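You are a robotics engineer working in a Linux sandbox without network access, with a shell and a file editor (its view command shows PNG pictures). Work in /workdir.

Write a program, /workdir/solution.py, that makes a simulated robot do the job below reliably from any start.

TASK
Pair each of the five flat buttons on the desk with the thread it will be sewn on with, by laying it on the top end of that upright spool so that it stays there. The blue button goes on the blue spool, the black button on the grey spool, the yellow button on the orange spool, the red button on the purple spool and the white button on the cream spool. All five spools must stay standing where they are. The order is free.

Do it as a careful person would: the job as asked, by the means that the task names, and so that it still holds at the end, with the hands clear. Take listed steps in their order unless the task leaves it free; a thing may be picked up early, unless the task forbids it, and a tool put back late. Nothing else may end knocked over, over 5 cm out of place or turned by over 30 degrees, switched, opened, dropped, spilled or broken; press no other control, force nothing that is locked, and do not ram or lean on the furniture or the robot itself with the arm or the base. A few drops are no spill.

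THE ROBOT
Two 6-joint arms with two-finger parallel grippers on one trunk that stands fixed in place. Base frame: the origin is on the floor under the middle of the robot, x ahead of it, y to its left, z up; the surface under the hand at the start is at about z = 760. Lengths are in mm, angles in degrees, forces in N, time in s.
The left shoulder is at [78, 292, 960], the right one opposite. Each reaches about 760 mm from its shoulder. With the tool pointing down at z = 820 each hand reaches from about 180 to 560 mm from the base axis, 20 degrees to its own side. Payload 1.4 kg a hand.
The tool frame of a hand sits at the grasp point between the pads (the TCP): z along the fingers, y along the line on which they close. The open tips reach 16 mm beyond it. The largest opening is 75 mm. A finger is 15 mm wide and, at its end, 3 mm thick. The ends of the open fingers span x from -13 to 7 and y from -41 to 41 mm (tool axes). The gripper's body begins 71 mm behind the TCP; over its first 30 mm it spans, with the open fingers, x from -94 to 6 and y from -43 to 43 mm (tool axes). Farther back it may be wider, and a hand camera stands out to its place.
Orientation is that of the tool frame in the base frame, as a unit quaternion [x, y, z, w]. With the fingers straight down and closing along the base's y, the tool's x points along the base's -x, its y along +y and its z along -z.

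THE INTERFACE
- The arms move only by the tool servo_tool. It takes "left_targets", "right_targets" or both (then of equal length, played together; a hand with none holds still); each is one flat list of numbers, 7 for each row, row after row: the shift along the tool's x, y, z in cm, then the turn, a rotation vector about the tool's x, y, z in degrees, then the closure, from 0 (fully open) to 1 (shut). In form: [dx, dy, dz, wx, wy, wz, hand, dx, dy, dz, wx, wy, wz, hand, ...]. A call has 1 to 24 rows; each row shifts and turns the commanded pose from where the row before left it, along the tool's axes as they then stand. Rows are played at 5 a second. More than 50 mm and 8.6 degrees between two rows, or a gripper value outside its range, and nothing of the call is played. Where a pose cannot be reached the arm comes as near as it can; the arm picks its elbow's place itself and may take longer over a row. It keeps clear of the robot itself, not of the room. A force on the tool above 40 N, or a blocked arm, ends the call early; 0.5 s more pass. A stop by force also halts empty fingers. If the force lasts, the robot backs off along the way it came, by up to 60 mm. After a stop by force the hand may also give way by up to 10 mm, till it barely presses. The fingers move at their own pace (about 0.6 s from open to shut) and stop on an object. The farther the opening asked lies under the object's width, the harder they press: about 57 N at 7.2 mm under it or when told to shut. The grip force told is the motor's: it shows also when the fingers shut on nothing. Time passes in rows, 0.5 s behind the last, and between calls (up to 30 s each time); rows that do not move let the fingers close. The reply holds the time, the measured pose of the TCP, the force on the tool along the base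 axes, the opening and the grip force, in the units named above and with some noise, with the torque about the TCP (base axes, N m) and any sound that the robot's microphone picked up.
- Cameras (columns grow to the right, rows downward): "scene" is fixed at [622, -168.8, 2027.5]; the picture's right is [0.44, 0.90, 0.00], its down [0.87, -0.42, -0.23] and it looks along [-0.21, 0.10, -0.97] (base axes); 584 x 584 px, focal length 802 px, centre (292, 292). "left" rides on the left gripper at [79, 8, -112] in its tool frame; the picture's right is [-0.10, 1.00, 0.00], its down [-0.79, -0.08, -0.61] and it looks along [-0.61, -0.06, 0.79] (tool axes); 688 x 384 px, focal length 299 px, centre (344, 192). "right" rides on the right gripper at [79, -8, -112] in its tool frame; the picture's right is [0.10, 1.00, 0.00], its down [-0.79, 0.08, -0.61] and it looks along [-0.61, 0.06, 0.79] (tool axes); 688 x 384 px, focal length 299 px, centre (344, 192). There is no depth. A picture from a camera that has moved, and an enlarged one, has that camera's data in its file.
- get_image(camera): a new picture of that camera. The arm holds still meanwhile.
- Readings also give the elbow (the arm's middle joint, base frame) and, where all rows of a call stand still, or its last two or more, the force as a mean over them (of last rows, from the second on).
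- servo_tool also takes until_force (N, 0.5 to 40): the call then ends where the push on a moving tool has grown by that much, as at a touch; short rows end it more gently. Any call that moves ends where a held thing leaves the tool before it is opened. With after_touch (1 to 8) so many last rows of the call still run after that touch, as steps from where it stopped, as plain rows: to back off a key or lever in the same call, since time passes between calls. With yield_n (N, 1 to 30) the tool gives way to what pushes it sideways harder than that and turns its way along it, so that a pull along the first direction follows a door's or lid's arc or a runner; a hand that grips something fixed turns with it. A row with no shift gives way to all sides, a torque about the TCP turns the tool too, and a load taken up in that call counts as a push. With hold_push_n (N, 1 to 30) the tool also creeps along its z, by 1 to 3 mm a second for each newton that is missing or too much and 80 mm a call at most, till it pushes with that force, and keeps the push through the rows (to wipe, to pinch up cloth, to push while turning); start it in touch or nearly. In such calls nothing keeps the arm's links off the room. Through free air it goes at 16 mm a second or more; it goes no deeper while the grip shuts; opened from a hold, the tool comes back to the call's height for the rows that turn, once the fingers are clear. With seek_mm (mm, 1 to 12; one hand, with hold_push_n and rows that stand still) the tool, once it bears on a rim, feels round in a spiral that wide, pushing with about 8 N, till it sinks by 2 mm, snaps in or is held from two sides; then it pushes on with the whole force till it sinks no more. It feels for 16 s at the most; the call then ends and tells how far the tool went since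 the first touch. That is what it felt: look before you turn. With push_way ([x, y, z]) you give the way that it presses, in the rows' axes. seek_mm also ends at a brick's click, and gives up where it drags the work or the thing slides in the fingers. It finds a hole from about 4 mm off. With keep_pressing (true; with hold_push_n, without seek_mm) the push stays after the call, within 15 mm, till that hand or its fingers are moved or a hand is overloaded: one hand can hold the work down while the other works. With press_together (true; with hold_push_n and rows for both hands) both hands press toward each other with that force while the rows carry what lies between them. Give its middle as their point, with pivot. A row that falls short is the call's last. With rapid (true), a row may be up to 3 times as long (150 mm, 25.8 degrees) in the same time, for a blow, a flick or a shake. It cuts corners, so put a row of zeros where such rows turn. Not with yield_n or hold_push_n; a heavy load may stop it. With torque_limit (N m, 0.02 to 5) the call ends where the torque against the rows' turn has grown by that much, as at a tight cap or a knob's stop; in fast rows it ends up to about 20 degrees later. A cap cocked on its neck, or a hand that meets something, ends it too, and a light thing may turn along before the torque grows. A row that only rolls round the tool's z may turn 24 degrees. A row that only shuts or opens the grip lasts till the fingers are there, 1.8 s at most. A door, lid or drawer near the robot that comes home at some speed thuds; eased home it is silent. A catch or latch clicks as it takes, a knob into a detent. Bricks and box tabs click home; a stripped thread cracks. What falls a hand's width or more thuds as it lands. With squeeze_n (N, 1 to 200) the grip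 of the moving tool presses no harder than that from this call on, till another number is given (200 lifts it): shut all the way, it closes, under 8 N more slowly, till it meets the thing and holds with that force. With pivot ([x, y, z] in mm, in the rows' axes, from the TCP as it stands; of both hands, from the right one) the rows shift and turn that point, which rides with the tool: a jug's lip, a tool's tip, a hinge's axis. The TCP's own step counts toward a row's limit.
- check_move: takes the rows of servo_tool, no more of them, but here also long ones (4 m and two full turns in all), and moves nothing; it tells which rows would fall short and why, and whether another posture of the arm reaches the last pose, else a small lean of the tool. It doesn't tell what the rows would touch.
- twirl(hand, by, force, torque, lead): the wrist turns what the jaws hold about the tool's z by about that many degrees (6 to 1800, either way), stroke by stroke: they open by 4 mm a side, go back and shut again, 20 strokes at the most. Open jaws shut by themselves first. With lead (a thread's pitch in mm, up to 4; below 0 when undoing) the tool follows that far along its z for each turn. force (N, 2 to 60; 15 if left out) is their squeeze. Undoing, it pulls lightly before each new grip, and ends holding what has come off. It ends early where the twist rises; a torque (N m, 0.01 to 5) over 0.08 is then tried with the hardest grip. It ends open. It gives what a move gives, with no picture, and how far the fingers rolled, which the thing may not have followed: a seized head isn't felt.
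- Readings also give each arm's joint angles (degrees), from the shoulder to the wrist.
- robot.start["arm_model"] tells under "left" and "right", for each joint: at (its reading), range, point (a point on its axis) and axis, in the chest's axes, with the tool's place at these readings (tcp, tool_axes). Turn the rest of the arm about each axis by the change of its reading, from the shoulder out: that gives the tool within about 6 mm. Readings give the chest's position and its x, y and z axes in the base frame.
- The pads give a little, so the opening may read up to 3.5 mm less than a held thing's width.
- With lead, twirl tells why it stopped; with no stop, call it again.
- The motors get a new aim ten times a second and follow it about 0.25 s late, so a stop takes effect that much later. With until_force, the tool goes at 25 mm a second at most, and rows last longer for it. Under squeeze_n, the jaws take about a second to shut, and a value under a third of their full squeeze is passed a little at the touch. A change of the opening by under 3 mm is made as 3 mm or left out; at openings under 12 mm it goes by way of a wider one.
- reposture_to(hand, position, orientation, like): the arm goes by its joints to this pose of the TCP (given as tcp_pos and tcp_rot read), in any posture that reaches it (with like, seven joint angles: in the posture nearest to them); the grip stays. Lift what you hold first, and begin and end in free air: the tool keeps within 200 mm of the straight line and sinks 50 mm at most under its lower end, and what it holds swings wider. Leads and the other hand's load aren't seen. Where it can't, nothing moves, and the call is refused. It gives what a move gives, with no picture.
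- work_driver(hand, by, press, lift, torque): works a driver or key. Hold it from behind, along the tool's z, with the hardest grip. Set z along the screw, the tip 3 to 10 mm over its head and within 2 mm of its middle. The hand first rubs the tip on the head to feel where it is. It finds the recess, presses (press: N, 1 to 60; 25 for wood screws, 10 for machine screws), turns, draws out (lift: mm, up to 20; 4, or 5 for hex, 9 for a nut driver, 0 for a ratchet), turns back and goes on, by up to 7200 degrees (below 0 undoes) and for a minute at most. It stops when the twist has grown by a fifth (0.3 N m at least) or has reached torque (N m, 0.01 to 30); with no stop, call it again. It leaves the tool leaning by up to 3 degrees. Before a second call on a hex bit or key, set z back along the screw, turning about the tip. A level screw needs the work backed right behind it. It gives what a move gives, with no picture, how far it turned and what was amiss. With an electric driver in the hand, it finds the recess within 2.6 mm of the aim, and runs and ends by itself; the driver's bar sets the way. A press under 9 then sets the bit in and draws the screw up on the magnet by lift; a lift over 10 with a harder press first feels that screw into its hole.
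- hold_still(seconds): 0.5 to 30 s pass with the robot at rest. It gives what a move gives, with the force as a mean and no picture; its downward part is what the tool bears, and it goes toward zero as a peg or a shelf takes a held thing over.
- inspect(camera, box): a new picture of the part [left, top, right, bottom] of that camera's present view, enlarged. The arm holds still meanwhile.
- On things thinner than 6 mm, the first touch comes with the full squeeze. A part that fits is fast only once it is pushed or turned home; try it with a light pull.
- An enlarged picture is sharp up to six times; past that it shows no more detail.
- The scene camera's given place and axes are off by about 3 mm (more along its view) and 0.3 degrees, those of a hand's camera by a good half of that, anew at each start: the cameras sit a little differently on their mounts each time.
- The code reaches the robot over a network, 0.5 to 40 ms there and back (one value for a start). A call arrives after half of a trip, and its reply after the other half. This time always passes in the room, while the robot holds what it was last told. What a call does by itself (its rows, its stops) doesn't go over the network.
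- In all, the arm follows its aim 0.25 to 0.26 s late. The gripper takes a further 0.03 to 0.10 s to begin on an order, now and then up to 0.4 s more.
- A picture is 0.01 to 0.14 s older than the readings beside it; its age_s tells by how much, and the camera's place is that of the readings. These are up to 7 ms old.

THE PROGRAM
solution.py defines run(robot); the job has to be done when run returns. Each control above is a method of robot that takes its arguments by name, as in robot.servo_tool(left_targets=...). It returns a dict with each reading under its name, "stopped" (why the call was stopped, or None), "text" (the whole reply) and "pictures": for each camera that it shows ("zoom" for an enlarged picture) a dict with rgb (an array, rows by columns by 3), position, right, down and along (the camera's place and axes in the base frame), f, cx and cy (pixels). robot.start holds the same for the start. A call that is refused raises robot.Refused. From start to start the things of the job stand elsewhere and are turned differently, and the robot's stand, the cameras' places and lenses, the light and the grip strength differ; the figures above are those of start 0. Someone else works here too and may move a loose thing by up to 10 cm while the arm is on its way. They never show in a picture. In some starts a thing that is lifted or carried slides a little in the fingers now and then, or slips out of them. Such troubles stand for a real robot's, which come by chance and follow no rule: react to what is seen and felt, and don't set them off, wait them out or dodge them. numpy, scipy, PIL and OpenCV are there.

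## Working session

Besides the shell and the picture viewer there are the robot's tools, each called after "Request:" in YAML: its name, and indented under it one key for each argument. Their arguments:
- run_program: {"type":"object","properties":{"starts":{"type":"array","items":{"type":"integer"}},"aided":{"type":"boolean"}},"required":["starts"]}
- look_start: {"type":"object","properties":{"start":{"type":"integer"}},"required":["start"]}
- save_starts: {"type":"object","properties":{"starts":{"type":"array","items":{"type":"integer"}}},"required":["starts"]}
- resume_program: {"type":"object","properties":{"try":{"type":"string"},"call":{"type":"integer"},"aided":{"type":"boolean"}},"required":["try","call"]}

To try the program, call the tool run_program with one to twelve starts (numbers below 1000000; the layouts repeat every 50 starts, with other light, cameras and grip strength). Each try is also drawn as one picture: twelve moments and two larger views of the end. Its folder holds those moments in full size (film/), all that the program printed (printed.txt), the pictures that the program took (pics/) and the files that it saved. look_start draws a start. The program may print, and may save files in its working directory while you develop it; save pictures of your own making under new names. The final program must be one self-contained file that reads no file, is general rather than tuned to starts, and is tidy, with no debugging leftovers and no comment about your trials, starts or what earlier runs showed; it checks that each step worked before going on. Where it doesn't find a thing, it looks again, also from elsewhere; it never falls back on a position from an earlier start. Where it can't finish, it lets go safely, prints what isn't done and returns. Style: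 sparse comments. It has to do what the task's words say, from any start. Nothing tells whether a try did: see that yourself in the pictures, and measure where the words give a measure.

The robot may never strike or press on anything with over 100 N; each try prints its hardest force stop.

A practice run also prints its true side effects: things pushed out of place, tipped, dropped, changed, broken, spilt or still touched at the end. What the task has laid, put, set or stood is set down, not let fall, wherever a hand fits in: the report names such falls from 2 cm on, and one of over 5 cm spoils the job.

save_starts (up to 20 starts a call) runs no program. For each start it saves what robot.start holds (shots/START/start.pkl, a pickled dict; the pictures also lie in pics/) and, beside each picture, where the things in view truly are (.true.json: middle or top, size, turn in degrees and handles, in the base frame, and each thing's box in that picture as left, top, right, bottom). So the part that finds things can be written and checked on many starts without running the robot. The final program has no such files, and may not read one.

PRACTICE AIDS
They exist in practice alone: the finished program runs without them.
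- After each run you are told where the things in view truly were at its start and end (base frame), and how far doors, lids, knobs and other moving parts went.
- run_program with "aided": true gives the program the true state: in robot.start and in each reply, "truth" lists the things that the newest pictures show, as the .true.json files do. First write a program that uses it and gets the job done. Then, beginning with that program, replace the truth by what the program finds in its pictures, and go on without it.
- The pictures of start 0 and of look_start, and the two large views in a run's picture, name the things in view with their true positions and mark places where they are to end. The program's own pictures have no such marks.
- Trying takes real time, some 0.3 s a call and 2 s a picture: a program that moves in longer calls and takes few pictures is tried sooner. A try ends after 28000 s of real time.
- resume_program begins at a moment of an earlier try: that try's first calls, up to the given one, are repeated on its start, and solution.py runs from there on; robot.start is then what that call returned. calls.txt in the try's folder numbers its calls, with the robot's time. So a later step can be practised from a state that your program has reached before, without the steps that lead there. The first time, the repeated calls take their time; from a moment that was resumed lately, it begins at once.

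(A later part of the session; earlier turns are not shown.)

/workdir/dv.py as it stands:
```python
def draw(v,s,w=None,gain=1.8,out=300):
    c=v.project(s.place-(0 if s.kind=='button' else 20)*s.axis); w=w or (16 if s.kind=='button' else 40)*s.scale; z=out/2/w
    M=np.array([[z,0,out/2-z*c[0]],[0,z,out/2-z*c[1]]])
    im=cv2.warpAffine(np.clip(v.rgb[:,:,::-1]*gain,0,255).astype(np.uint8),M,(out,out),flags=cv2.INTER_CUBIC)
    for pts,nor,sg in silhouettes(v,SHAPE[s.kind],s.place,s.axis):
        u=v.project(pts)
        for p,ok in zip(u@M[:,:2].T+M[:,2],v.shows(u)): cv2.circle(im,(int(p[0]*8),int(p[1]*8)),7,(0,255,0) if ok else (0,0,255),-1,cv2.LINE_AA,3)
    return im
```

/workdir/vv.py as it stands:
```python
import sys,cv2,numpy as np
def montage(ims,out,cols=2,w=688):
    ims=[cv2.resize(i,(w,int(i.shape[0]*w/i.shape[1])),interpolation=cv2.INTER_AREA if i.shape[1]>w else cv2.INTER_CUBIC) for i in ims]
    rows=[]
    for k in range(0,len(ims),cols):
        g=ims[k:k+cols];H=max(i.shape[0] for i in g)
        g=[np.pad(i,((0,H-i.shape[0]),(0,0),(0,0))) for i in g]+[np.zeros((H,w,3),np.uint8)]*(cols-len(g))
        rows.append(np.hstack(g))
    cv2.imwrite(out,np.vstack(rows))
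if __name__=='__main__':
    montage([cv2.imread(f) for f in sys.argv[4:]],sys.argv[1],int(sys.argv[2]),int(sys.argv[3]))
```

```bash
cd /workdir && cat src/c_find.py src/d_arm.py src/e_map.py
```

```text
def colour_of(view, sighting):
    """Brightness, redness and yellowness of a thing against the grey desk around it."""
    def pixels_at(circles, place):
        pixels = view.project(turned_points(circles, place, sighting.axis))
        return view.sample(pixels[None])[0][view.shows(pixels)] + 4

    def middling(colours, key, low, high):
        order = np.argsort(key)
        return colours[order[int(low * len(order)):int(high * len(order)) + 1]].mean(axis=0)

    if sighting.kind == "button":
        own = pixels_at([(r, 1.3) for r in (6, 7, 8, 8.7, 9.4)], sighting.place)
        around = pixels_at([(r, -BUTTON_HALF) for r in (17, 22, 28)], sighting.place)
        share = (0.1, 0.45)  # glare only ever makes a button paler
    else:
        own = pixels_at([(r, -3.1) for r in (8.5, 9.3, 10)], sighting.place)
        around = pixels_at([(r, -SPOOL_HEIGHT) for r in (22, 30, 40)], sighting.place)
        share = (0.15, 0.55)
    if min(len(own), len(around)) < 20:
        return None
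    grey = around[np.argsort(np.ptp(np.log(around), axis=1))[:len(around) * 2 // 3]]
    r, g, b = np.log(middling(own, own.min(axis=1), *share) / middling(grey, grey.sum(axis=1), 0.4, 0.8))
    return np.array([max(r, g, b), r - g, g - b])


def colour_cost(colour, key):
    usual = np.array(COLOURS[key])
    return np.sum(((colour - usual) / np.r_[0.3, 0.07 + 0.33 * np.abs(usual[1:])]) ** 2)


def spool_under(view, button):
    """The spool on which a button lies, or None."""
    before = view.hidden.copy()
    view.hide(turned_points(RIM[0], button.place, button.axis), 0.8)
    spool = measure(view, "spool", button.place - BUTTON_HALF * UP, reach=5, depth=0.04)
    view.hidden = before
    return spool if spool.sound else None


def sightings(view, area, raised):
    """Bare spools, buttons on spools (if raised) and buttons on the desk; a spool masks what lies behind it."""
    found = []
    for kind, z in [("spool", LEVEL["spool"])] + raised * [("button", LAID)] + [("button", LEVEL["button"])]:
        for guess in candidates(view, kind, z, area, 8):
            s = measure(view, kind, guess, depth=0.1)
            if not s.sound or s.visible[0] < 0.5 or s.scale < 0.75:
                continue
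            if raised and (abs(s.place[2] - z) > 25 or z == LAID and spool_under(view, s) is None):
                continue
            s.colour, s.level = colour_of(view, s), z
            if s.colour is not None:
                found.append(s)
                if z > LEVEL["button"]:
                    view.hide(turned_points(THREAD[0] + RIM[0] * (z == LAID), s.place, s.axis), 0.5)
    return found


def attitude(heading, tilt):
    """The tool's axes with level pads and the fingers leaning forward from straight down."""
    return turn([0, 0, heading]) @ turn([0, 180 - tilt, 0])


def finger(corners, side, opening):
    return (corners + [0, opening / 2, 0]) * [1, side, 1]


class Arm:
    """One arm: its kinematics, its motions, and the error of its readings against the map."""

    JOINTS = [0, 1, 3, 4, 5, 6]
    DEAD_BAND = np.array([0.15, 0.5, 0.25, 0.2, 0.15, 0.15])

    def __init__(self, robot, side):
        self.robot, self.side = robot, side
        self.outward = 1 if side == "left" else -1
        start = robot.start
        model = {key: np.array(value) for key, value in start["arm_model"][side].items()}
        chest, chest_axes = np.array(start["chest position"]), np.array(start["chest axes"]).T
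        self.zero, self.limits = model["at"][self.JOINTS], model["range"][self.JOINTS]
        self.joint_axes = unit(model["axis"][self.JOINTS] @ chest_axes.T)
        self.joint_points = model["point"][self.JOINTS] @ chest_axes.T + chest
        self.zero_pose = (chest + chest_axes @ model["tcp"],
                          Rotation.from_matrix(chest_axes @ model["tool_axes"].T).as_matrix())
        self.take_reading(start)
        self.aim, self.gap = self.reading, FULL_OPENING
        camera, (p, r) = View(start["pictures"][side]), self.reading
        self.camera_place, self.camera_axes = r.T @ (camera.eye - p), camera.axes @ r
        self.lead = np.outer([-1, 1], self.DEAD_BAND)  # by how much each joint trails, going down and up
        self.shift, self.twist = np.zeros(3), np.eye(3)
        self.doubt = np.diag([8.0 ** 2] * 3 + [3.0 ** 2] * 3)
        self.finger_shift = np.zeros(3)
        self.held = None  # place and axis of the held button in the tool frame
        self.grip = None  # its key, the tilt and its place in the tool frame when it was picked
        self.parked = False

    def take_reading(self, reply):
        self.reading = (np.array(reply[f"{self.side}_tcp_pos"], float),
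                        Rotation.from_quat(reply[f"{self.side}_tcp_rot"]).as_matrix())
        self.joints = np.array(reply[f"{self.side}_joint angles"], float)[self.JOINTS]
        self.opening = reply[f"{self.side}_opening"]

    @property
    def rotation(self):
        return self.reading[1] @ self.twist

    def to_map(self, points):
        return self.reading[0] + self.shift + points @ self.rotation.T

    def to_tool(self, points):
        return (points - self.reading[0] - self.shift) @ self.rotation

    def reading_for(self, point, place, rotation):
        """What the arm reads when a point of the tool is at this place on the map."""
        return place - rotation @ point - self.shift, rotation @ self.twist.T

    def correct(self, error, doubt):
        self.shift = self.shift + error[:3]
        self.twist = self.reading[1].T @ turn(error[3:]) @ self.rotation
        self.doubt = doubt

    def forward(self, joints):
        r, t, axes, points = np.eye(3), np.zeros(3), [], []
        for axis, point, angle in zip(self.joint_axes, self.joint_points, joints - self.zero):
            axes.append(r @ axis)
            points.append(r @ point + t)
            step = turn(axes[-1] * angle)
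            r, t = step @ r, step @ (t - points[-1]) + points[-1]
        p = r @ self.zero_pose[0] + t
        return p, r @ self.zero_pose[1], np.vstack([np.cross(np.radians(axes), p - points).T, np.transpose(axes)])

    def inverse(self, p, r, joints):
        for _ in range(25):
            at, facing, slope = self.forward(joints)
            miss = np.r_[p - at, turn_of(r @ facing.T)]
            if np.abs(miss).max() < 0.002:
                return joints
            step = np.linalg.lstsq(slope, miss, rcond=None)[0]
            joints = joints + step / max(1, np.abs(step).max() / 20)
        return None

    def bearing(self, place):
        d = place - self.joint_points[0]
        return np.degrees(np.arctan2(d[1], d[0]))

    def posture(self, point, place, rotation):
        """Joint angles for a pose, or None if it lies near a limit or needs a straight arm."""
        seed = np.array([-self.outward * self.bearing(place), 25, 95, 30, 90, 0])
        joints = self.inverse(*self.reading_for(point, place, rotation), seed)
        if joints is None or joints[2] < 32 or np.any(np.abs(joints - self.limits.mean(axis=1))
                                                      > np.ptp(self.limits, axis=1) / 2 - 4):
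            return None
        return joints

    def play(self, rows, **options):
        closure = float(np.clip(1 - self.gap / FULL_OPENING, 0, 1))
        targets = [float(value) for row in rows for value in (*row, closure)]
        before = self.reading
        reply = self.robot.servo_tool(**{f"{self.side}_targets": targets}, **options)
        self.take_reading(reply)
        self.parked = False
        moved = np.linalg.norm(self.reading[0] - before[0])
        turned = np.linalg.norm(turn_of(self.reading[1] @ before[1].T))
        sideways = unit(np.cross(UP, self.reading[0] - self.joint_points[0]))
        drift, swivel = 0.25 + 0.02 * moved + 0.06 * turned, 0.15 + 0.004 * moved + 0.03 * turned
        self.doubt = self.doubt + np.diag([drift ** 2] * 3 + [swivel ** 2] * 3)
        self.doubt[:3, :3] += 2.0 ** 2 * np.outer(sideways, sideways)  # play in the first joint
        if reply["stopped"]:
            self.aim = self.reading
            raise Setback(f"the {self.side} arm was stopped: {reply['stopped']}")

    def glide(self, p, r, pace):
        """Shifts the commanded pose along a line, easing in and out; pace is in mm a row."""
        p0, r0 = self.aim
        spin = turn_of(r0.T @ r)
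        count = int(np.ceil(1.5 * max(np.linalg.norm(p - p0) / pace, np.linalg.norm(spin) / 8, 0.1)))
        if count > 24:
            self.glide((p0 + p) / 2, r0 @ turn(spin / 2), pace)
            return self.glide(p, r, pace)
        s = np.linspace(0, 1, count + 1)
        s = s * s * (3 - 2 * s)
        rows = [[*(r0 @ turn(spin * a)).T @ (p - p0) * (b - a) / 10, *spin * (b - a)] for a, b in zip(s, s[1:])]
        self.aim = p, r
        self.play(rows)

    def travel(self, point, place, rotation, pace=45):
        self.lead = np.outer([-1, 1], self.DEAD_BAND)
        self.glide(*self.reading_for(point, place, rotation), pace)

    def step(self, point, place, rotation, pace=12, learn=0.6):
        """A short move, aimed beyond its goal by what the joints' friction will take."""
        start = self.inverse(*self.reading, self.joints)
        goal = self.inverse(*self.reading_for(point, place, rotation), self.joints)
        if start is None or goal is None:
            raise Setback(f"the {self.side} arm cannot reach {np.round(place)}")
        ways = np.array([goal < start - 0.05, goal > start + 0.05])
        lead = np.where(ways.any(axis=0), (ways * self.lead).sum(axis=0), self.lead.mean(axis=0))
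        self.glide(*self.forward(goal + lead)[:2], pace)
        end = self.inverse(*self.reading, self.joints)
        self.trace = start, goal, lead, end
        if end is not None:
            stuck = np.abs(end - start) < 0.2 * np.abs(goal - start)
            more = learn * (goal - end + stuck * np.sign(goal - start) * 0.15)
            self.lead = np.sort(np.clip(self.lead + ways * more, -2, 2), axis=0)

    def touch_down(self, point, place, rotation):
        """Lowers the hand in short steps until the desk stops it."""
        self.step(point, place + 3 * UP, rotation, learn=0)
        for depth in (0, 3, 6, 9):
            before = self.reading[0][2]
            self.step(point, place - depth * UP, rotation, learn=0)
            if depth and before - self.reading[0][2] < 1.2:
                return

    def set_gap(self, gap, **options):
        self.gap = gap
        self.play([[0] * 6] * 2, **options)

    def tip(self):
        """The middle between the fingers' lowest corners, in the tool frame."""
        return FINGER_END[0] + self.finger_shift

    def rise(self):
        """Lifts the fingers straight up to where they clear the spools."""
        tip = self.to_map(self.tip())
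        if tip[2] < TRAVEL_HEIGHT - 12:
            self.step(self.tip(), np.r_[tip[:2], TRAVEL_HEIGHT], self.rotation, pace=20, learn=0)

    def park(self):
        if not self.parked:
            self.rise()
            self.gap = FULL_OPENING
            tip = self.to_map(self.tip())
            if tip[2] < 900 and abs(tip[1]) < 400:
                self.travel(self.tip(), np.r_[tip[:2] + 0.2 * (self.joint_points[0] - tip)[:2], 910], self.rotation)
            self.travel(self.tip(), np.array([225, 500 * self.outward, 960]), attitude(50 * self.outward, 0))
            self.parked = True

    def look(self, middle=None, span=None, masked=True):
        """A picture in the map's frame, with the hand masked; enlarged to a span round a place if given."""
        if middle is None:
            picture = self.robot.get_image(camera=self.side)["pictures"][self.side]
        else:
            whole = self.robot.start["pictures"][self.side]
            x, y, depth = self.camera_axes @ (self.to_tool(middle) - self.camera_place)
            size = np.array(whole["rgb"].shape[1::-1])
            half = size / 2 * np.clip(whole["f"] * span / max(depth, 50) / size[1], 1 / 6, 1)
            centre = np.clip([whole["cx"], whole["cy"]] + whole["f"] * np.array([x, y]) / max(depth, 50),
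                             half, size - half)
            box = [float(value) for value in (*(centre - half), *(centre + half))]
            picture = self.robot.inspect(camera=self.side, box=box)["pictures"]["zoom"]
        view = View(picture)
        r = view.axes.T @ self.camera_axes
        self.reading = view.eye - r @ self.camera_place, r
        view.displace(self.rotation @ r.T, self.reading[0], self.shift)
        if masked:
            for side in (-1, 1):
                view.hide(self.to_map(finger(FINGER_END, side, self.opening) + self.finger_shift), 1)
                view.hide(self.to_map(finger(FINGER_ROOT, side, self.opening) + self.finger_shift), 2)
            view.hide(self.to_map(PALM), 2)
            if self.held:
                view.hide(self.to_map(turned_points(RIM[0], *self.held)), 0.8)
        return view


class Desk:
    """The map: where each button and spool was last seen, under its kind and colour."""

    def __init__(self, robot):
        self.robot = robot
        self.places = {}
        self.lost = set(COLOURS)

    def paired(self, name):
        button, spool = self.places.get(("button", name)), self.places.get(("spool", PAIRS[name]))
        return button is not None and spool is not None and button[2] == LAID and apart(button, spool) < 7

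    def scene_views(self):
        """Enlarged, overlapping pictures of the work area."""
        whole = View(self.robot.start["pictures"]["scene"])
        x, y = (np.arange(WORK_AREA[0, i], WORK_AREA[1, i], 20) for i in (0, 1))
        grid = np.array([[a, b, DESK + 30] for a in x for b in y])
        pixels = whole.project(grid)
        pixels = pixels[whole.shows(pixels)]
        half, margin = whole.size[0] / 4.8, 45 * whole.scale(grid.mean(axis=0))
        low = np.maximum(pixels.min(axis=0) - margin, 0) + half
        high = np.minimum(pixels.max(axis=0) + margin, whole.size) - half
        count = np.ceil(np.maximum(high - low, 0) / (2 * half - 2 * margin)).astype(int) + 1
        for u in np.linspace(low[0], high[0], count[0]):
            for v in np.linspace(low[1], high[1], count[1]):
                if (np.abs(pixels - [u, v]).max(axis=1) < half - margin).any():
                    box = [float(value) for value in (u - half, v - half, u + half, v + half)]
                    yield View(self.robot.inspect(camera="scene", box=box)["pictures"]["zoom"])

    def identify(self, seen, doubt):
        """Names sightings by their colour and by where things were last seen."""
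        keys = list(COLOURS)
        cost = np.full((len(seen), len(keys) + len(seen)), 1e3)
        for row, s in zip(cost, seen):
            row[len(keys):] = 16 + 20 * s.merit
            for column, key in enumerate(keys):
                if key[0] == s.kind:
                    distance = apart(s.place, self.places[key]) if key in self.places else np.inf
                    row[column] = colour_cost(s.colour, key) + min((distance / doubt) ** 2, 10)
        return {keys[column]: seen[row] for row, column in zip(*linear_sum_assignment(cost)) if column < len(keys)}

    def survey(self):
        """Maps the desk anew with the scene camera."""
        seen = []
        for view in self.scene_views():
            for s in sightings(view, WORK_AREA, raised=False):
                top = view.on_level(s.place, LAID)
                if s.kind == "button" and any(self.paired(name) and apart(top, self.places["button", name]) < 9
                                              for name in PAIRS):
                    s.level = LAID
                s.place = np.r_[view.on_level(s.place, s.level)[:2], s.level]
                seen.append(s)
        seen.sort(key=lambda s: (s.kind == "button", -s.merit))
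        seen = [s for i, s in enumerate(seen) if all(apart(s.place, other.place) > 15 for other in seen[:i])]
        self.lost = set(COLOURS)
        for key, s in self.identify(seen, 6).items():
            self.note(key, s.place)

    def note(self, key, place):
        """Enters a place. A bare spool bears no button; a raised button has its spool under it."""
        name = next(name for name in PAIRS if key in (("button", name), ("spool", PAIRS[name])))
        button, spool = ("button", name), ("spool", PAIRS[name])
        if key == spool and self.paired(name):
            self.places[button] = np.r_[self.places[button][:2], LEVEL["button"]]
            self.lost.add(button)
        self.places[key] = place
        self.lost.discard(key)
        if place[2] == LAID and spool in self.lost:
            self.lost.discard(spool)
            if not self.paired(name):
                self.places[spool] = np.r_[place[:2], LEVEL["spool"]]

    def register(self, arm, seen, sure):
        """Corrects the hand's pose and the map from named sightings, and returns those that fit.

        Only a sure sighting may put a thing in a new place.
        """
        slack = {key: 1.0 if key in self.places else 60.0 for key in seen if sure or key in self.places}
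        while slack:
            terms = {}
            for key in slack:
                s = seen[key]
                slope = np.eye(5, 6)
                slope[:3, 3:] = np.cross(np.eye(3), np.radians(s.place - arm.to_map(np.zeros(3)))).T
                mapped = np.r_[self.places.get(key, s.place)[:2], s.level]
                miss = np.r_[mapped - s.place, turn_between(s.axis, UP)[:2]]
                tilt = 0.2 if s.kind == "spool" else 0.8
                noise = 6 * s.spread + np.diag([slack[key], slack[key], 0.3, tilt, tilt]) ** 2
                terms[key] = slope, miss, noise, mapped
            doubt = np.linalg.inv(np.linalg.inv(arm.doubt)
                                  + sum(h.T @ np.linalg.solve(n, h) for h, _, n, _ in terms.values()))
            error = doubt @ sum(h.T @ np.linalg.solve(n, m) for h, m, n, _ in terms.values())
            surprise = {key: (m - h @ error) @ np.linalg.solve(n - h @ doubt @ h.T, m - h @ error)
                        for key, (h, m, n, _) in terms.items()}
            worst = max(surprise, key=surprise.get)
            if surprise[worst] < 25:
                arm.correct(error, doubt)
                for key, (h, m, n, mapped) in terms.items():
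                    self.note(key, mapped - np.r_[slack[key] ** 2 * np.linalg.solve(n, m - h @ error)[:2], 0])
                break
            if sure and slack[worst] < 60:
                slack[worst] = 60.0
            else:
                del slack[worst]
        return set(slack)

    def clearance(self, points, but):
        """The least distance from points to the things on the desk."""
        least = np.inf
        for key, place in self.places.items():
            if key != but:
                radius = SPOOL_RADIUS if key[0] == "spool" else BUTTON_RADIUS
                top = place[2] + (BUTTON_HALF if key[0] == "button" else 0)
                aside, above = apart(points, place) - radius, points[:, 2] - top
                gaps = np.where(above > 0, np.hypot(np.maximum(aside, 0), above), np.maximum(aside, above))
                # To brush a button on the desk does no harm; to brush a spool topples it.
                least = min(least, gaps.min() + (8 if place[2] == LEVEL["button"] else 0))
        return least
```

```bash
cd /workdir && cat src/f_job.py; cat dbg.py; cat lg.py
```

```text
def hand_points(opening):
    """Points all over the underside of the fingers, the palm and the camera, from between the tips."""
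    def fill(corners):
        a, b = (corners[i] for i in np.triu_indices(len(corners), 1))
        return np.vstack([a + share * (b - a) for share in np.linspace(0, 1, 9)])

    parts = [finger(corners, side, opening) for corners in (FINGER_END, FINGER_ROOT) for side in (-1, 1)]
    return np.unique(np.vstack([fill(part) for part in parts + [PALM[:4], CAMERA]]), axis=0) - FINGER_END[0]


def at_height(place, z):
    return np.r_[place[:2], z]


class Job:
    def __init__(self, robot):
        self.arms = [Arm(robot, side) for side in ("left", "right")]
        self.desk = Desk(robot)
        self.body = hand_points(RELEASE_GAP)
        self.confirmed = set()

    # Looking

    def survey(self):
        for arm in self.arms:
            arm.park()
        self.desk.survey()

    def look_at(self, arm, key, place, level):
        """A close look at one thing; tells whether it is there."""
        reach = min(6 + 2 * np.sqrt(np.diag(arm.doubt)[:3].max()), 22)
        middle, span = (place, 34 + 2 * reach) if key[0] == "button" else (place - 22 * UP, 70 + 2 * reach)
        view = arm.look(middle, span)
        s = measure(view, key[0], place, reach=reach, depth=0.02 + reach / 300)
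        s.colour, s.level = colour_of(view, s), level
        if not s.sound or s.colour is not None and colour_cost(s.colour, key) > 18:
            return False
        return key in self.desk.register(arm, {key: s}, sure=True)

    def look_around(self, arm, place):
        """A wide look from the hand, and a close one at what seems out of place; returns what was found."""
        seen = self.desk.identify(sightings(arm.look(), square(place, 200), raised=True), 20)
        from_hand = {key: arm.to_tool(s.place) for key, s in seen.items()}
        found = self.desk.register(arm, seen, sure=False)
        return found | {key for key in seen if key not in found
                        and self.look_at(arm, key, arm.to_map(from_hand[key]), seen[key].level)}

    def fix_on(self, arm, key):
        """Measures the hand against a thing that should be where the map has it."""
        place = self.desk.places[key]
        if not (self.look_at(arm, key, place, place[2]) or key in self.look_around(arm, place)):
            self.desk.lost.add(key)
            raise Setback(f"the {key[1]} {key[0]} is not where it was")
        if np.linalg.norm(self.desk.places[key] - place) > 10:
            raise Setback(f"the {key[1]} {key[0]} has moved")

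    def view_from(self, arm, place):
        """Looks at a place from a little short of it, high above the spools."""
        heading = 0.6 * arm.bearing(place)
        for tilt, back in [(5, 90), (5, 50), (5, 10), (20, 90), (35, 110), (45, 180)]:
            rotation = attitude(heading, tilt)
            spot = at_height(place - back * turn([0, 0, heading])[:, 0], TRAVEL_HEIGHT + 8)
            if (spot[0] > 250 or back == 10) and arm.posture(arm.tip(), spot, rotation) is not None:
                for other in self.arms:
                    if other is not arm:
                        other.park()
                arm.rise()
                arm.travel(arm.tip(), spot, rotation)
                return self.look_around(arm, place)
        return set()

    def search(self, key, arm=None, most=16):
        """Looks for a lost thing with the hands' cameras, first near where it was."""
        spots = [np.array([x, y, DESK]) for x in (340, 470, 600) for y in range(-360, 361, 180)]
        if key in self.desk.places:
            last = self.desk.places[key]
            spots = [last] + sorted(spots, key=lambda spot: apart(spot, last))
        for spot in spots[:most]:
            if key in self.desk.lost:
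                self.view_from(arm or self.arms[int(spot[1] < 0)], spot)
        if key in self.desk.lost:
            raise Setback(f"the {key[1]} {key[0]} cannot be found")

    # Planning

    def best_heading(self, arm, key, place, tilt):
        """Cost and heading of the roomiest way to bring the fingertips to a place at a thing."""
        usual, options = 0.6 * arm.bearing(place), []
        line_of_sight = np.linspace(0, 1, 20)[:, None] * (arm.camera_place - FINGER_END[0])
        for heading in usual + np.arange(-80, 81, 8):
            room, sight = (self.desk.clearance(place + points @ attitude(heading, tilt).T, key)
                           for points in (self.body, line_of_sight))
            if room > 1:
                cost = max(15 - room, 0) ** 2 + 5 * max(11 - sight, 0) + ((heading - usual) / 12) ** 2
                options.append((cost, heading))
        for cost, heading in sorted(options):
            if all(arm.posture(arm.tip(), at_height(place, z), attitude(heading, tilt)) is not None
                   for z in (TRAVEL_HEIGHT, place[2])):
                return cost, heading
        return np.inf, None

    def plan(self, name, arms):
        """Arm, tilt and heading to pick a button; the tilt stays, so it must reach the spool too."""
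        button, spool = ("button", name), ("spool", PAIRS[name])
        top, spot = self.desk.places[spool], at_height(self.desk.places[button], DESK)
        least, best = np.inf, None
        for arm in sorted(arms, key=lambda arm: apart(top, arm.joint_points[0])):
            for tilt in (12, 18, 6, 24, 30, 36, 42):
                cost = ((tilt - 12) / 5) ** 2 + apart(top, arm.joint_points[0]) / 10
                if cost < least:
                    cost += self.best_heading(arm, spool, top, tilt)[0]
                if cost < least:
                    more, heading = self.best_heading(arm, button, spot, tilt)
                    if cost + more < least:
                        least, best = cost + more, (arm, tilt, heading)
        if best is None:
            raise Setback(f"no hand can get at the {name} button and reach its spool")
        return best

    # Handling

    def offset(self, arm, key, point):
        return arm.to_map(point) - self.desk.places[key]

    def home_in(self, arm, key, point, rotation, height, within):
        """Brings a point of the tool to a height over a thing, by sight."""
        for attempt in range(8):
            arm.step(point, self.desk.places[key] + height * UP, rotation)
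            self.fix_on(arm, key)
            miss = self.offset(arm, key, point) - height * UP
            if max(np.linalg.norm(miss[:2]) / within, abs(miss[2]) / (2 + 0.1 * height)) < 1 + 0.15 * attempt:
                return
        raise Setback(f"the {arm.side} hand does not settle over the {key[1]} {key[0]}")

    def check_hold(self, arm):
        """Measures where the button sits between the fingers; tells whether it has slid."""
        if not 15 < arm.opening < 25:
            arm.held = None
            raise Setback("the fingers hold no button")
        place, axis = arm.to_map(arm.held[0]), arm.rotation @ arm.held[1]
        view = arm.look(place, 48, masked=False)
        fits = [measure(view, "button", place, turn(angle * arm.rotation[:, 1]) @ axis, 9, 0.05, 8)
                for angle in (0, -5, 5, -12, 12, -22, 22)]
        s = max(fits, key=lambda s: s.merit - 0.01 * np.linalg.norm(s.place - place))
        slid = s.sound and np.linalg.norm(view.project(s.place) - view.project(place)) > 0.8 * s.scale
        if slid or s.sound and np.linalg.norm(s.place - place) < 2.5:
            share = 1 if slid else 0.3
            arm.held = (arm.to_tool(place + share * (s.place - place)),
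                        arm.rotation.T @ unit(axis + share * (s.axis - axis)))
        self.last = s
        return slid

    def pick(self, name):
        key = ("button", name)
        arm = self.plan(name, self.arms)[0]
        if key not in self.view_from(arm, self.desk.places[key]):
            self.fix_on(arm, key)
        _, tilt, heading = self.plan(name, [arm])
        rotation = attitude(heading, tilt)
        grip = arm.tip() + attitude(0, tilt).T @ [2.5, 0, BUTTON_HALF]
        place = self.desk.places[key]
        arm.gap = PICK_GAP
        arm.travel(grip, at_height(place, TRAVEL_HEIGHT), rotation)
        arm.step(grip, at_height(place, LAID + 22), rotation)
        self.look_around(arm, place)
        if apart(place, self.desk.places[key]) > 10:
            raise Setback(f"the {name} button has moved")
        if self.desk.clearance(at_height(place, DESK) + self.body @ rotation.T, key) < 0:
            raise Setback(f"there is no room at the {name} button")
        self.home_in(arm, key, grip, rotation, 68, 3)
        self.home_in(arm, key, grip, rotation, 35, 2.5)
        for _ in range(3):
            self.home_in(arm, key, grip, rotation, 10, 1.5)
            arm.touch_down(grip, self.desk.places[key], rotation)
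            self.fix_on(arm, key)
            miss = turn([0, 0, heading]).T @ self.offset(arm, key, grip)
            if np.all(np.abs(miss) < [2.5, 3.5, 5]):
                break
            arm.step(grip, arm.to_map(grip) + 10 * UP, rotation, learn=0)
        else:
            raise Setback(f"the fingers do not come down round the {name} button")
        arm.set_gap(0, squeeze_n=SQUEEZE)
        arm.held = arm.to_tool(self.desk.places[key]), arm.rotation.T @ UP
        self.check_hold(arm)
        arm.grip = key, tilt, arm.held[0]
        arm.rise()
        self.check_hold(arm)
        return arm

    def level_attitude(self, arm, key):
        """The attitude in which the held button lies level over a spool."""
        _, tilt, first_place = arm.grip
        place, axis = arm.held
        pitch = np.degrees(np.arctan2(-axis[0], -axis[2]))
        tilt = pitch if abs(pitch - tilt) > 4 else tilt
        heading = self.best_heading(arm, key, self.desk.places[key], tilt)[1] if -10 < tilt < 48 else None
        if heading is None:
            raise Setback(f"the {arm.side} hand cannot bring the button level over the {key[1]} spool")
        rotation = attitude(heading, tilt)
        if lean(rotation @ axis) > 10 or (rotation @ (place - first_place))[2] > 3:
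            raise Setback("the button sits badly in the fingers")
        return rotation

    def lower_onto(self, arm, key):
        """Brings the held button to just above a spool's top."""
        if key in self.desk.lost:
            self.search(key, arm, most=5)
        rotation = self.level_attitude(arm, key)
        arm.rise()
        place = self.desk.places[key]
        arm.travel(arm.held[0], at_height(place, TRAVEL_HEIGHT), rotation)
        self.look_around(arm, place)
        if apart(place, self.desk.places[key]) > 10:
            raise Setback(f"the {key[1]} spool has moved")
        for height in (24, 9, 9, 9, 9):
            if self.check_hold(arm):
                raise Setback("the button has slid in the fingers")
            underside = arm.held[0] - BUTTON_HALF * arm.held[1]
            self.home_in(arm, key, underside, rotation, height, 2 if height > 9 else 1.3)
            if height > 9:
                continue
            for _ in range(6):
                gap = self.offset(arm, key, underside)[2]
                if gap < 2:
                    break
                arm.step(underside, self.desk.places[key] + max(gap - 3.5, 1) * UP, rotation)
            self.fix_on(arm, key)
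            miss = self.offset(arm, key, underside)
            if np.linalg.norm(miss[:2]) < 2.2 and miss[2] < 3.2 and not self.check_hold(arm):
                return
            arm.step(underside, arm.to_map(underside) + 9 * UP, rotation, learn=0)
        raise Setback(f"the button does not come to rest over the {key[1]} spool")

    def lay(self, arm, name):
        button, spool = ("button", name), ("spool", PAIRS[name])
        for attempts_left in range(4, -1, -1):
            try:
                self.lower_onto(arm, spool)
                break
            except Setback as setback:
                if not attempts_left or not 15 < arm.opening < 25:
                    raise
                print(f"{setback}; coming in again")
                arm.rise()
        arm.set_gap(RELEASE_GAP)
        arm.held = None
        arm.rise()
        self.desk.places[button] = at_height(self.desk.places[spool], LAID)
        self.fix_on(arm, button)

    def put_back(self, arm):
        """Sets the held button down on the desk, where it came from or on a free spot near by."""
        key, tilt, _ = arm.grip
        self.view_from(arm, self.desk.places[key])
        for shift in ([0, 0, 0], [35, 0, 0], [20, 40, 0], [20, -40, 0]):
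            spot = at_height(self.desk.places[key], DESK) + shift
            heading = self.best_heading(arm, key, spot, tilt)[1]
            if heading is not None and self.desk.clearance(spot[None], key) > 15:
                break
        else:
            raise Setback("there is no free spot for the button")
        rotation, spot = attitude(heading, tilt), at_height(spot, LEVEL["button"])
        arm.rise()
        arm.travel(arm.held[0], at_height(spot, TRAVEL_HEIGHT), rotation)
        for height in (80, 60, 30, 12):
            arm.step(arm.held[0], spot + height * UP, rotation)
            if height >= 60:
                self.look_around(arm, spot)
        arm.touch_down(arm.held[0], spot, rotation)
        arm.set_gap(PICK_GAP)
        arm.held = None
        self.desk.places[key] = spot

    def pair(self, name):
        for key in (("button", name), ("spool", PAIRS[name])):
            self.search(key)
        if self.desk.paired(name):
            self.confirmed.add(name)
        else:
            self.confirmed.clear()
            self.lay(self.pick(name), name)

    def recover(self):
        """Puts down what is held and lifts the hands clear."""
        for arm in self.arms:
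            for _ in range(3):
                try:
                    if arm.held and 15 < arm.opening < 25:
                        self.put_back(arm)
                    elif arm.gap < PICK_GAP:
                        arm.held = None
                        arm.set_gap(PICK_GAP)
                    arm.park()
                    break
                except Setback as setback:
                    print(setback)

    def done(self, name):
        return self.desk.paired(name) and (name in self.confirmed or ("button", name) not in self.desk.lost)


def run(robot):
    job = Job(robot)
    tries = dict.fromkeys(PAIRS, 0)
    while True:
        job.survey()
        waiting = [name for name in PAIRS if not job.done(name) and tries[name] < TRIES]
        if not waiting:
            break
        name = min(waiting, key=lambda name: (job.desk.paired(name), tries[name]))
        tries[name] += 1
        try:
            job.pair(name)
        except Setback as setback:
            print(f"{name} button: {setback}")
            job.recover()
    for name, spool in PAIRS.items():
        print(f"the {name} button {'lies' if job.done(name) else 'is NOT'} on the {spool} spool")


# ---- debug wrapper
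import time,pickle,traceback
np.set_printoptions(suppress=True,precision=1,linewidth=200)
LOG=[];T0=time.time();STATE={'truth':None,'n':0,'t':0}
def _draw(v,s,gain=1.5,out=260):
    c=v.project(s.place-(0 if s.kind=='button' else 25)*s.axis); w=(22 if s.kind=='button' else 42)*s.scale; z=out/2/w
    M=np.array([[z,0,out/2-z*c[0]],[0,z,out/2-z*c[1]]])
    im=cv2.warpAffine(np.clip(v.rgb[:,:,::-1]*gain,0,255).astype(np.uint8),M,(out,out),flags=cv2.INTER_AREA)
    for pts,nor,sg in silhouettes(v,SHAPE[s.kind],s.place,s.axis):
        u=v.project(pts)
        for p,ok in zip(u@M[:,:2].T+M[:,2],v.shows(u)): cv2.circle(im,(int(p[0]*8),int(p[1]*8)),6,(0,255,0) if ok else (0,0,255),-1,cv2.LINE_AA,3)
    cv2.putText(im,str(STATE['n']),(3,14),0,0.5,(255,255,255))
    return im
def _s(s): return f"{s.kind} {s.place} lean{turn_between(s.axis,UP)[:2]} sup{(s.support*100).astype(int)} vis{(s.visible*100).astype(int)} m{s.merit:.2f}"+('' if s.colour is None else f" col{np.round(s.colour*100).astype(int)}")
def _wrap(cls,name,after=None,before=None):
    f=getattr(cls,name)
    def g(*a,**k):
        if before: before(*a,**k)
        r=f(*a,**k)
        if after: after(r,*a,**k)
        return r
    setattr(cls,name,g)
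IMS=[]
def _look(v,arm,*a,**k):
    STATE['view']=v;STATE['n']+=1
    LOG.append(dict(n=STATE['n'],jpg=cv2.imencode('.png',v.rgb.astype(np.uint8))[1],eye=v.eye,axes=v.axes,f=v.f,centre=v.centre,hidden=cv2.imencode('.png',v.hidden)[1],tcp=arm.to_map(np.zeros(3)),rot=arm.rotation,opening=arm.opening,held=arm.held,side=arm.side,places=dict(STATE['job'].desk.places),args=a,truth=STATE['truth'],fs=arm.finger_shift))
_wrap(Arm,'look',_look)
def _reg0(d,arm,seen,sure): STATE['old']=(arm.shift.copy(),arm.rotation.copy(),dict(d.places))
def _reg(r,d,arm,seen,sure):
    o=STATE['old']
    for k,s in seen.items():
        print(f"   #{STATE['n']} {'ok ' if k in r else 'OUT'} {k[1]} {_s(s)} mv{(d.places[k]-o[2].get(k,d.places[k]))[:2] if k in d.places else ''}")
        if sure: IMS.append(_draw(STATE['view'],s))
    print(f"   #{STATE['n']} dshift{arm.shift-o[0]} dtw{turn_of(arm.rotation@o[1].T)} shift{arm.shift} sd{np.sqrt(np.diag(arm.doubt))}")
_wrap(Desk,'register',_reg,_reg0)
STEPS=[]
def _step(r,arm,point,place,rotation,**k):
    STEPS.append((arm.side,arm.trace,k,arm.to_map(point)-place,STATE['t']))
    print(f"  step to {place} miss{arm.to_map(point)-place} rot{turn_of(arm.rotation@rotation.T)} F{STATE['reply'][arm.side+'_force']}")
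_wrap(Arm,'step',_step)
_wrap(Arm,'travel',lambda r,arm,point,place,rotation,**k:print(f"  travel {arm.side} to {place} miss{arm.to_map(point)-place} t={STATE['t']}"))
_wrap(Arm,'set_gap',lambda r,arm,gap,**k:print(f"  gap {gap} -> {arm.opening} force {STATE['reply'][arm.side+'_finger_force']}",_tr()))
_wrap(Job,'plan',lambda r,j,name,arms:print('PLAN',name,r[0].side,r[1],round(r[2]),'real',round(time.time()-T0)))
def _hold(r,j,arm):
    s=j.last
    print(f"   #{STATE['n']} HELD slid={r} {arm.held[0]} axis{arm.held[1]*57.3} fit{arm.to_tool(s.place)} {(s.axis@arm.rotation*57.3)[:2]} open {arm.opening} sup{s.support[0]:.2f} m{s.merit:.2f}"); IMS.append(_draw(STATE['view'],s))
_m=measure
def measure(*a,**k):
    STATE['s']=_m(*a,**k); return STATE['s']
def _la(r,j,arm,key,*a):
    if not r: print(f"   #{STATE['n']} LOOKFAIL {key} {_s(STATE['s'])}"); IMS.append(255-_draw(STATE['view'],STATE['s']))
_wrap(Job,'look_at',_la)
_wrap(Job,'check_hold',_hold)
def _home(r,j,arm,key,point,rotation,height,*a,**k): print(f"  HOME {key[1]} h={height} {r} miss{arm.to_map(point)-j.desk.places[key]-height*UP}")
_wrap(Job,'home_in',_home)
def _fix(r,j,arm,key): print(f"   target in tool {arm.to_tool(j.desk.places[key])} tip z {arm.to_map(arm.tip())[2]-DESK:.1f}")
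_wrap(Job,'fix_on',_fix)
def _tr():
    return ''
def _ident(r,d,seen,doubt):
    for s in seen:
        k=[k for k in r if r[k] is s]
        if not k or doubt<10: print('    seen',k[0][1] if k else '-----',_s(s))
_wrap(Desk,'identify',_ident)
_wrap(Desk,'survey',lambda r,d:print('SURVEY lost',d.lost,'paired',[n for n in PAIRS if d.paired(n)],'real',round(time.time()-T0)))
_wrap(Job,'__init__',before=lambda j,r:STATE.update(job=j))
class Spy:
    def __init__(s,r): s.r=r
    def __getattr__(s,n):
        f=getattr(s.r,n)
        if n in('start','Refused'): return f
        def g(*a,**k):
            x=f(*a,**k)
            if 'truth' in x: STATE['truth']=x['truth']
            if 't' in x: STATE['reply']=x;STATE['t']=x['t']
            if x.get('stopped') or 'sound' in x.get('text','').lower() or 'hear' in x.get('text','').lower(): print('!!!!',n,x['text'][:600])
            return x
        return g
_run=run
_print=print;_OUT=[]
def print(*a):
    t=' '.join(map(str,a)); _OUT.append(t)
    if not t.startswith((' ','PLAN','SURVEY','the ')) or 'NOT' in t or ';' in t: _print(t[:300])
def run(robot):
    try: _run(Spy(robot))
    except Exception: traceback.print_exc(); print(traceback.format_exc())
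    pickle.dump(LOG,open('log.pkl','wb')); pickle.dump(STEPS,open('steps.pkl','wb'))
    for p in range(0,len(IMS),30):
        ims=IMS[p:p+30]; ims+=[np.zeros_like(ims[0])]*(-len(ims)%6)
        cv2.imwrite(f'fits{p//30}.jpg',np.vstack([np.hstack(ims[i:i+6]) for i in range(0,len(ims),6)]))
    print(('.'*99+'\n')*0+'end real',round(time.time()-T0),'t',STATE['t'])
    open('log.txt','w').write('\n'.join(_OUT))
import pickle,time,glob,sys
exec(''.join(open(f).read() for f in sorted(glob.glob('src/*.py'))))
from vv import montage
np.set_printoptions(suppress=True,precision=2,linewidth=200)
def load(d): return {e['n']:e for e in pickle.load(open(f'runs/{d}/log.pkl','rb'))}
def view_of(e):
    v=View(dict(rgb=cv2.imdecode(e['jpg'],1),position=e['eye'],right=e['axes'][0],down=e['axes'][1],along=e['axes'][2],f=e['f'],cx=e['centre'][0]+.5,cy=e['centre'][1]+.5))
    v.hidden=cv2.imdecode(e['hidden'],0); return v
def overlay(e,gain=1.5):
    v=view_of(e); im=np.clip(v.rgb[:,:,::-1]*gain,0,255).astype(np.uint8).copy()
    for k,p in e['places'].items():
        u=v.project(p)
        if v.shows(u,-20) or 1: cv2.drawMarker(im,tuple(int(x) for x in np.clip(u,-1e4,1e4)),(0,255,0),0,6); cv2.putText(im,k[1][:3],tuple(int(x) for x in np.clip(u+5,-1e4,1e4)),0,0.35,(0,255,0))
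    cv2.drawContours(im,cv2.findContours(v.hidden,cv2.RETR_LIST,cv2.CHAIN_APPROX_NONE)[0],-1,(0,0,255),1)
    cv2.putText(im,str(e['n']),(3,14),0,0.5,(255,255,255)); return im
if __name__=='__main__':
    L=load(sys.argv[1]); ns=[int(x) for x in sys.argv[2:]] or [n for n in L if not L[n]['args']][:8]
    montage([overlay(L[n]) for n in ns],'v/a.png',2,688)
exec(open('dv.py').read())
def ss(s): return f"{s.kind} {s.place.round(1)} lean{turn_between(s.axis,UP)[:2].round(1)} sup{(s.support*100).astype(int)} vis{(s.visible*100).astype(int)} m{s.merit:.2f}"+('' if s.colour is None else f" col{np.round(s.colour*100).astype(int)}")
```

View /workdir/start0/pics/000_scene.png

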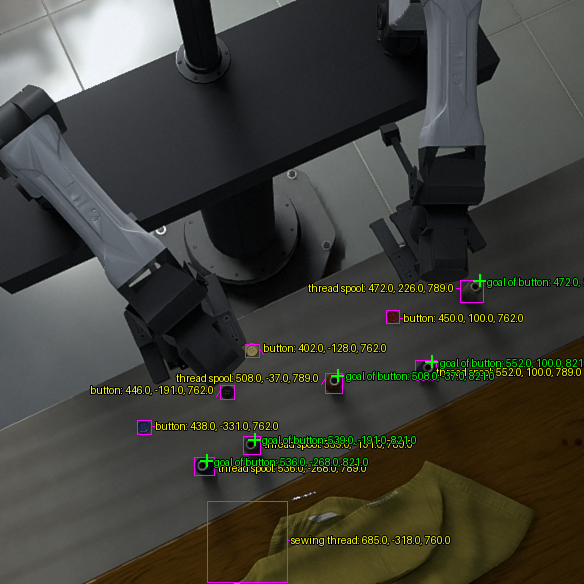

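```bash
cd /workdir && ls runs; ls runs/010_start0 | head -20; cat t14.py; cat t15.py; cat ds.py; cat dv.py; cat vv.py
```

```text
003_start0
004_start0
005_start0
006_start0
006_start1
006_start12
006_start16
006_start3
006_start4
007_start1
007_start19
008_start1
008_start13
008_start17
008_start19
008_start22
008_start6
009_start0
010_start0
010_start1
010_start16
010_start4
calls.txt
film
film.png
fits0.jpg
fits1.jpg
fits2.jpg
fits3.jpg
fits4.jpg
fits5.jpg
log.pkl
log.txt
pics
printed.txt
solution.py
steps.pkl
from ds import *
def ring(v,s,circles):
    px=v.project(turned_points(circles,s.place,s.axis)); ok=v.shows(px)
    return v.sample(px[None])[0][ok]+4
R=[]
def do(v,src,area):
    for g in candidates(v,'spool',LEVEL['spool'],area,8):
        s=measure(v,'spool',g,depth=.1)
        if s.visible[0]<.5 or s.scale<.75 or s.support[2]<.4 or s.support[0]<.3: continue
        a=ring(v,s,[(6.1,0)]);b=ring(v,s,[(9.3,-3.2)]);c=ring(v,s,[(2,0),(3.5,0)])
        if min(len(a),len(b),len(c))<10: continue
        m=lambda x,q=50:np.percentile(x.min(1),q)
        R.append(dict(src=src,s=s,f=np.array([np.log(m(a)/m(b,40)),np.log(m(a)/m(c,30)),np.ptp(np.log(np.median(a,0)))]),im=crop(v,s.place)))
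k=int(sys.argv[1])
for d in [('010_start0','010_start4'),('010_start1','010_start16')][k]:
    T=scene_tiles(d); n=len(T)
    for f in T[:50]+T[-8:]: do(View(pic(f)),'scene',WORK_AREA)
    L=load(d); W=[e for e in L.values() if not e['args']]
    for e in W[:40]: do(view_of(e),'hand',square(e['tcp'],260))
    del L,W
for f in sorted(glob.glob('runs/008_*/sv.pkl'))[k::2]:
    for p in pickle.load(open(f,'rb'))['pics'][1:]: do(View(p),'scene',WORK_AREA)
pickle.dump([dict(r,s=r['s'].__dict__) for r in R],open(f'f{k}.pkl','wb'))
from ds import *
R=pickle.load(open('f0.pkl','rb'))+pickle.load(open('f1.pkl','rb'))
for src in('scene','hand'):
    S=sorted([r for r in R if r['src']==src],key=lambda r:r['f'][0]); print(src,len(S),np.histogram([r['f'][0] for r in S],np.arange(-1,2.6,.1))[0])
    S=[r for r in S if 0.0<r['f'][0]<.9]; S=S[::max(1,len(S)//96+1)]
    sheet([r['im'] for r in S],['%.2f %.2f %.2f'%tuple(r['f']) for r in S],f'v/{src}.png')
montage([cv2.imread('v/scene.png'),cv2.imread('v/hand.png')],'v/a.png',1,1536)
from lg import *
import json,os
def pic(f):
    j=json.load(open(f[:-4]+'.json')); j['rgb']=cv2.imread(f)[:,:,::-1]; return j
def scene_tiles(d):
    out=[]
    for f in sorted(glob.glob(f'runs/{d}/pics/*_zoom.json'),key=lambda f:int(os.path.basename(f).split('_')[0])):
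        if json.load(open(f))['position'][2]>1500: out.append(f[:-5]+'.png')
    return out
def crop(v,p,w=22,out=96,gain=1.6):
    c=v.project(p); z=out/2/(w*v.scale(p)); M=np.array([[z,0,out/2-z*c[0]],[0,z,out/2-z*c[1]]])
    return cv2.warpAffine(np.clip(v.rgb[:,:,::-1]*gain,0,255).astype(np.uint8),M,(out,out),flags=cv2.INTER_LINEAR)
def sheet(ims,labels,out,cols=16):
    ims=[i.copy() for i in ims]
    for i,l in zip(ims,labels): cv2.putText(i,l,(1,10),0,0.35,(0,255,0))
    ims+=[np.zeros_like(ims[0])]*(-len(ims)%cols)
    cv2.imwrite(out,np.vstack([np.hstack(ims[i:i+cols]) for i in range(0,len(ims),cols)]))
def draw(v,s,w=None,gain=1.8,out=300):
    c=v.project(s.place-(0 if s.kind=='button' else 20)*s.axis); w=w or (16 if s.kind=='button' else 40)*s.scale; z=out/2/w
    M=np.array([[z,0,out/2-z*c[0]],[0,z,out/2-z*c[1]]])
    im=cv2.warpAffine(np.clip(v.rgb[:,:,::-1]*gain,0,255).astype(np.uint8),M,(out,out),flags=cv2.INTER_CUBIC)
    for pts,nor,sg in silhouettes(v,SHAPE[s.kind],s.place,s.axis):
        u=v.project(pts)
        for p,ok in zip(u@M[:,:2].T+M[:,2],v.shows(u)): cv2.circle(im,(int(p[0]*8),int(p[1]*8)),7,(0,255,0) if ok else (0,0,255),-1,cv2.LINE_AA,3)
    return im
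import sys,cv2,numpy as np
def montage(ims,out,cols=2,w=688):
    ims=[cv2.resize(i,(w,int(i.shape[0]*w/i.shape[1])),interpolation=cv2.INTER_AREA if i.shape[1]>w else cv2.INTER_CUBIC) for i in ims]
    rows=[]
    for k in range(0,len(ims),cols):
        g=ims[k:k+cols];H=max(i.shape[0] for i in g)
        g=[np.pad(i,((0,H-i.shape[0]),(0,0),(0,0))) for i in g]+[np.zeros((H,w,3),np.uint8)]*(cols-len(g))
        rows.append(np.hstack(g))
    cv2.imwrite(out,np.vstack(rows))
if __name__=='__main__':
    montage([cv2.imread(f) for f in sys.argv[4:]],sys.argv[1],int(sys.argv[2]),int(sys.argv[3]))
```

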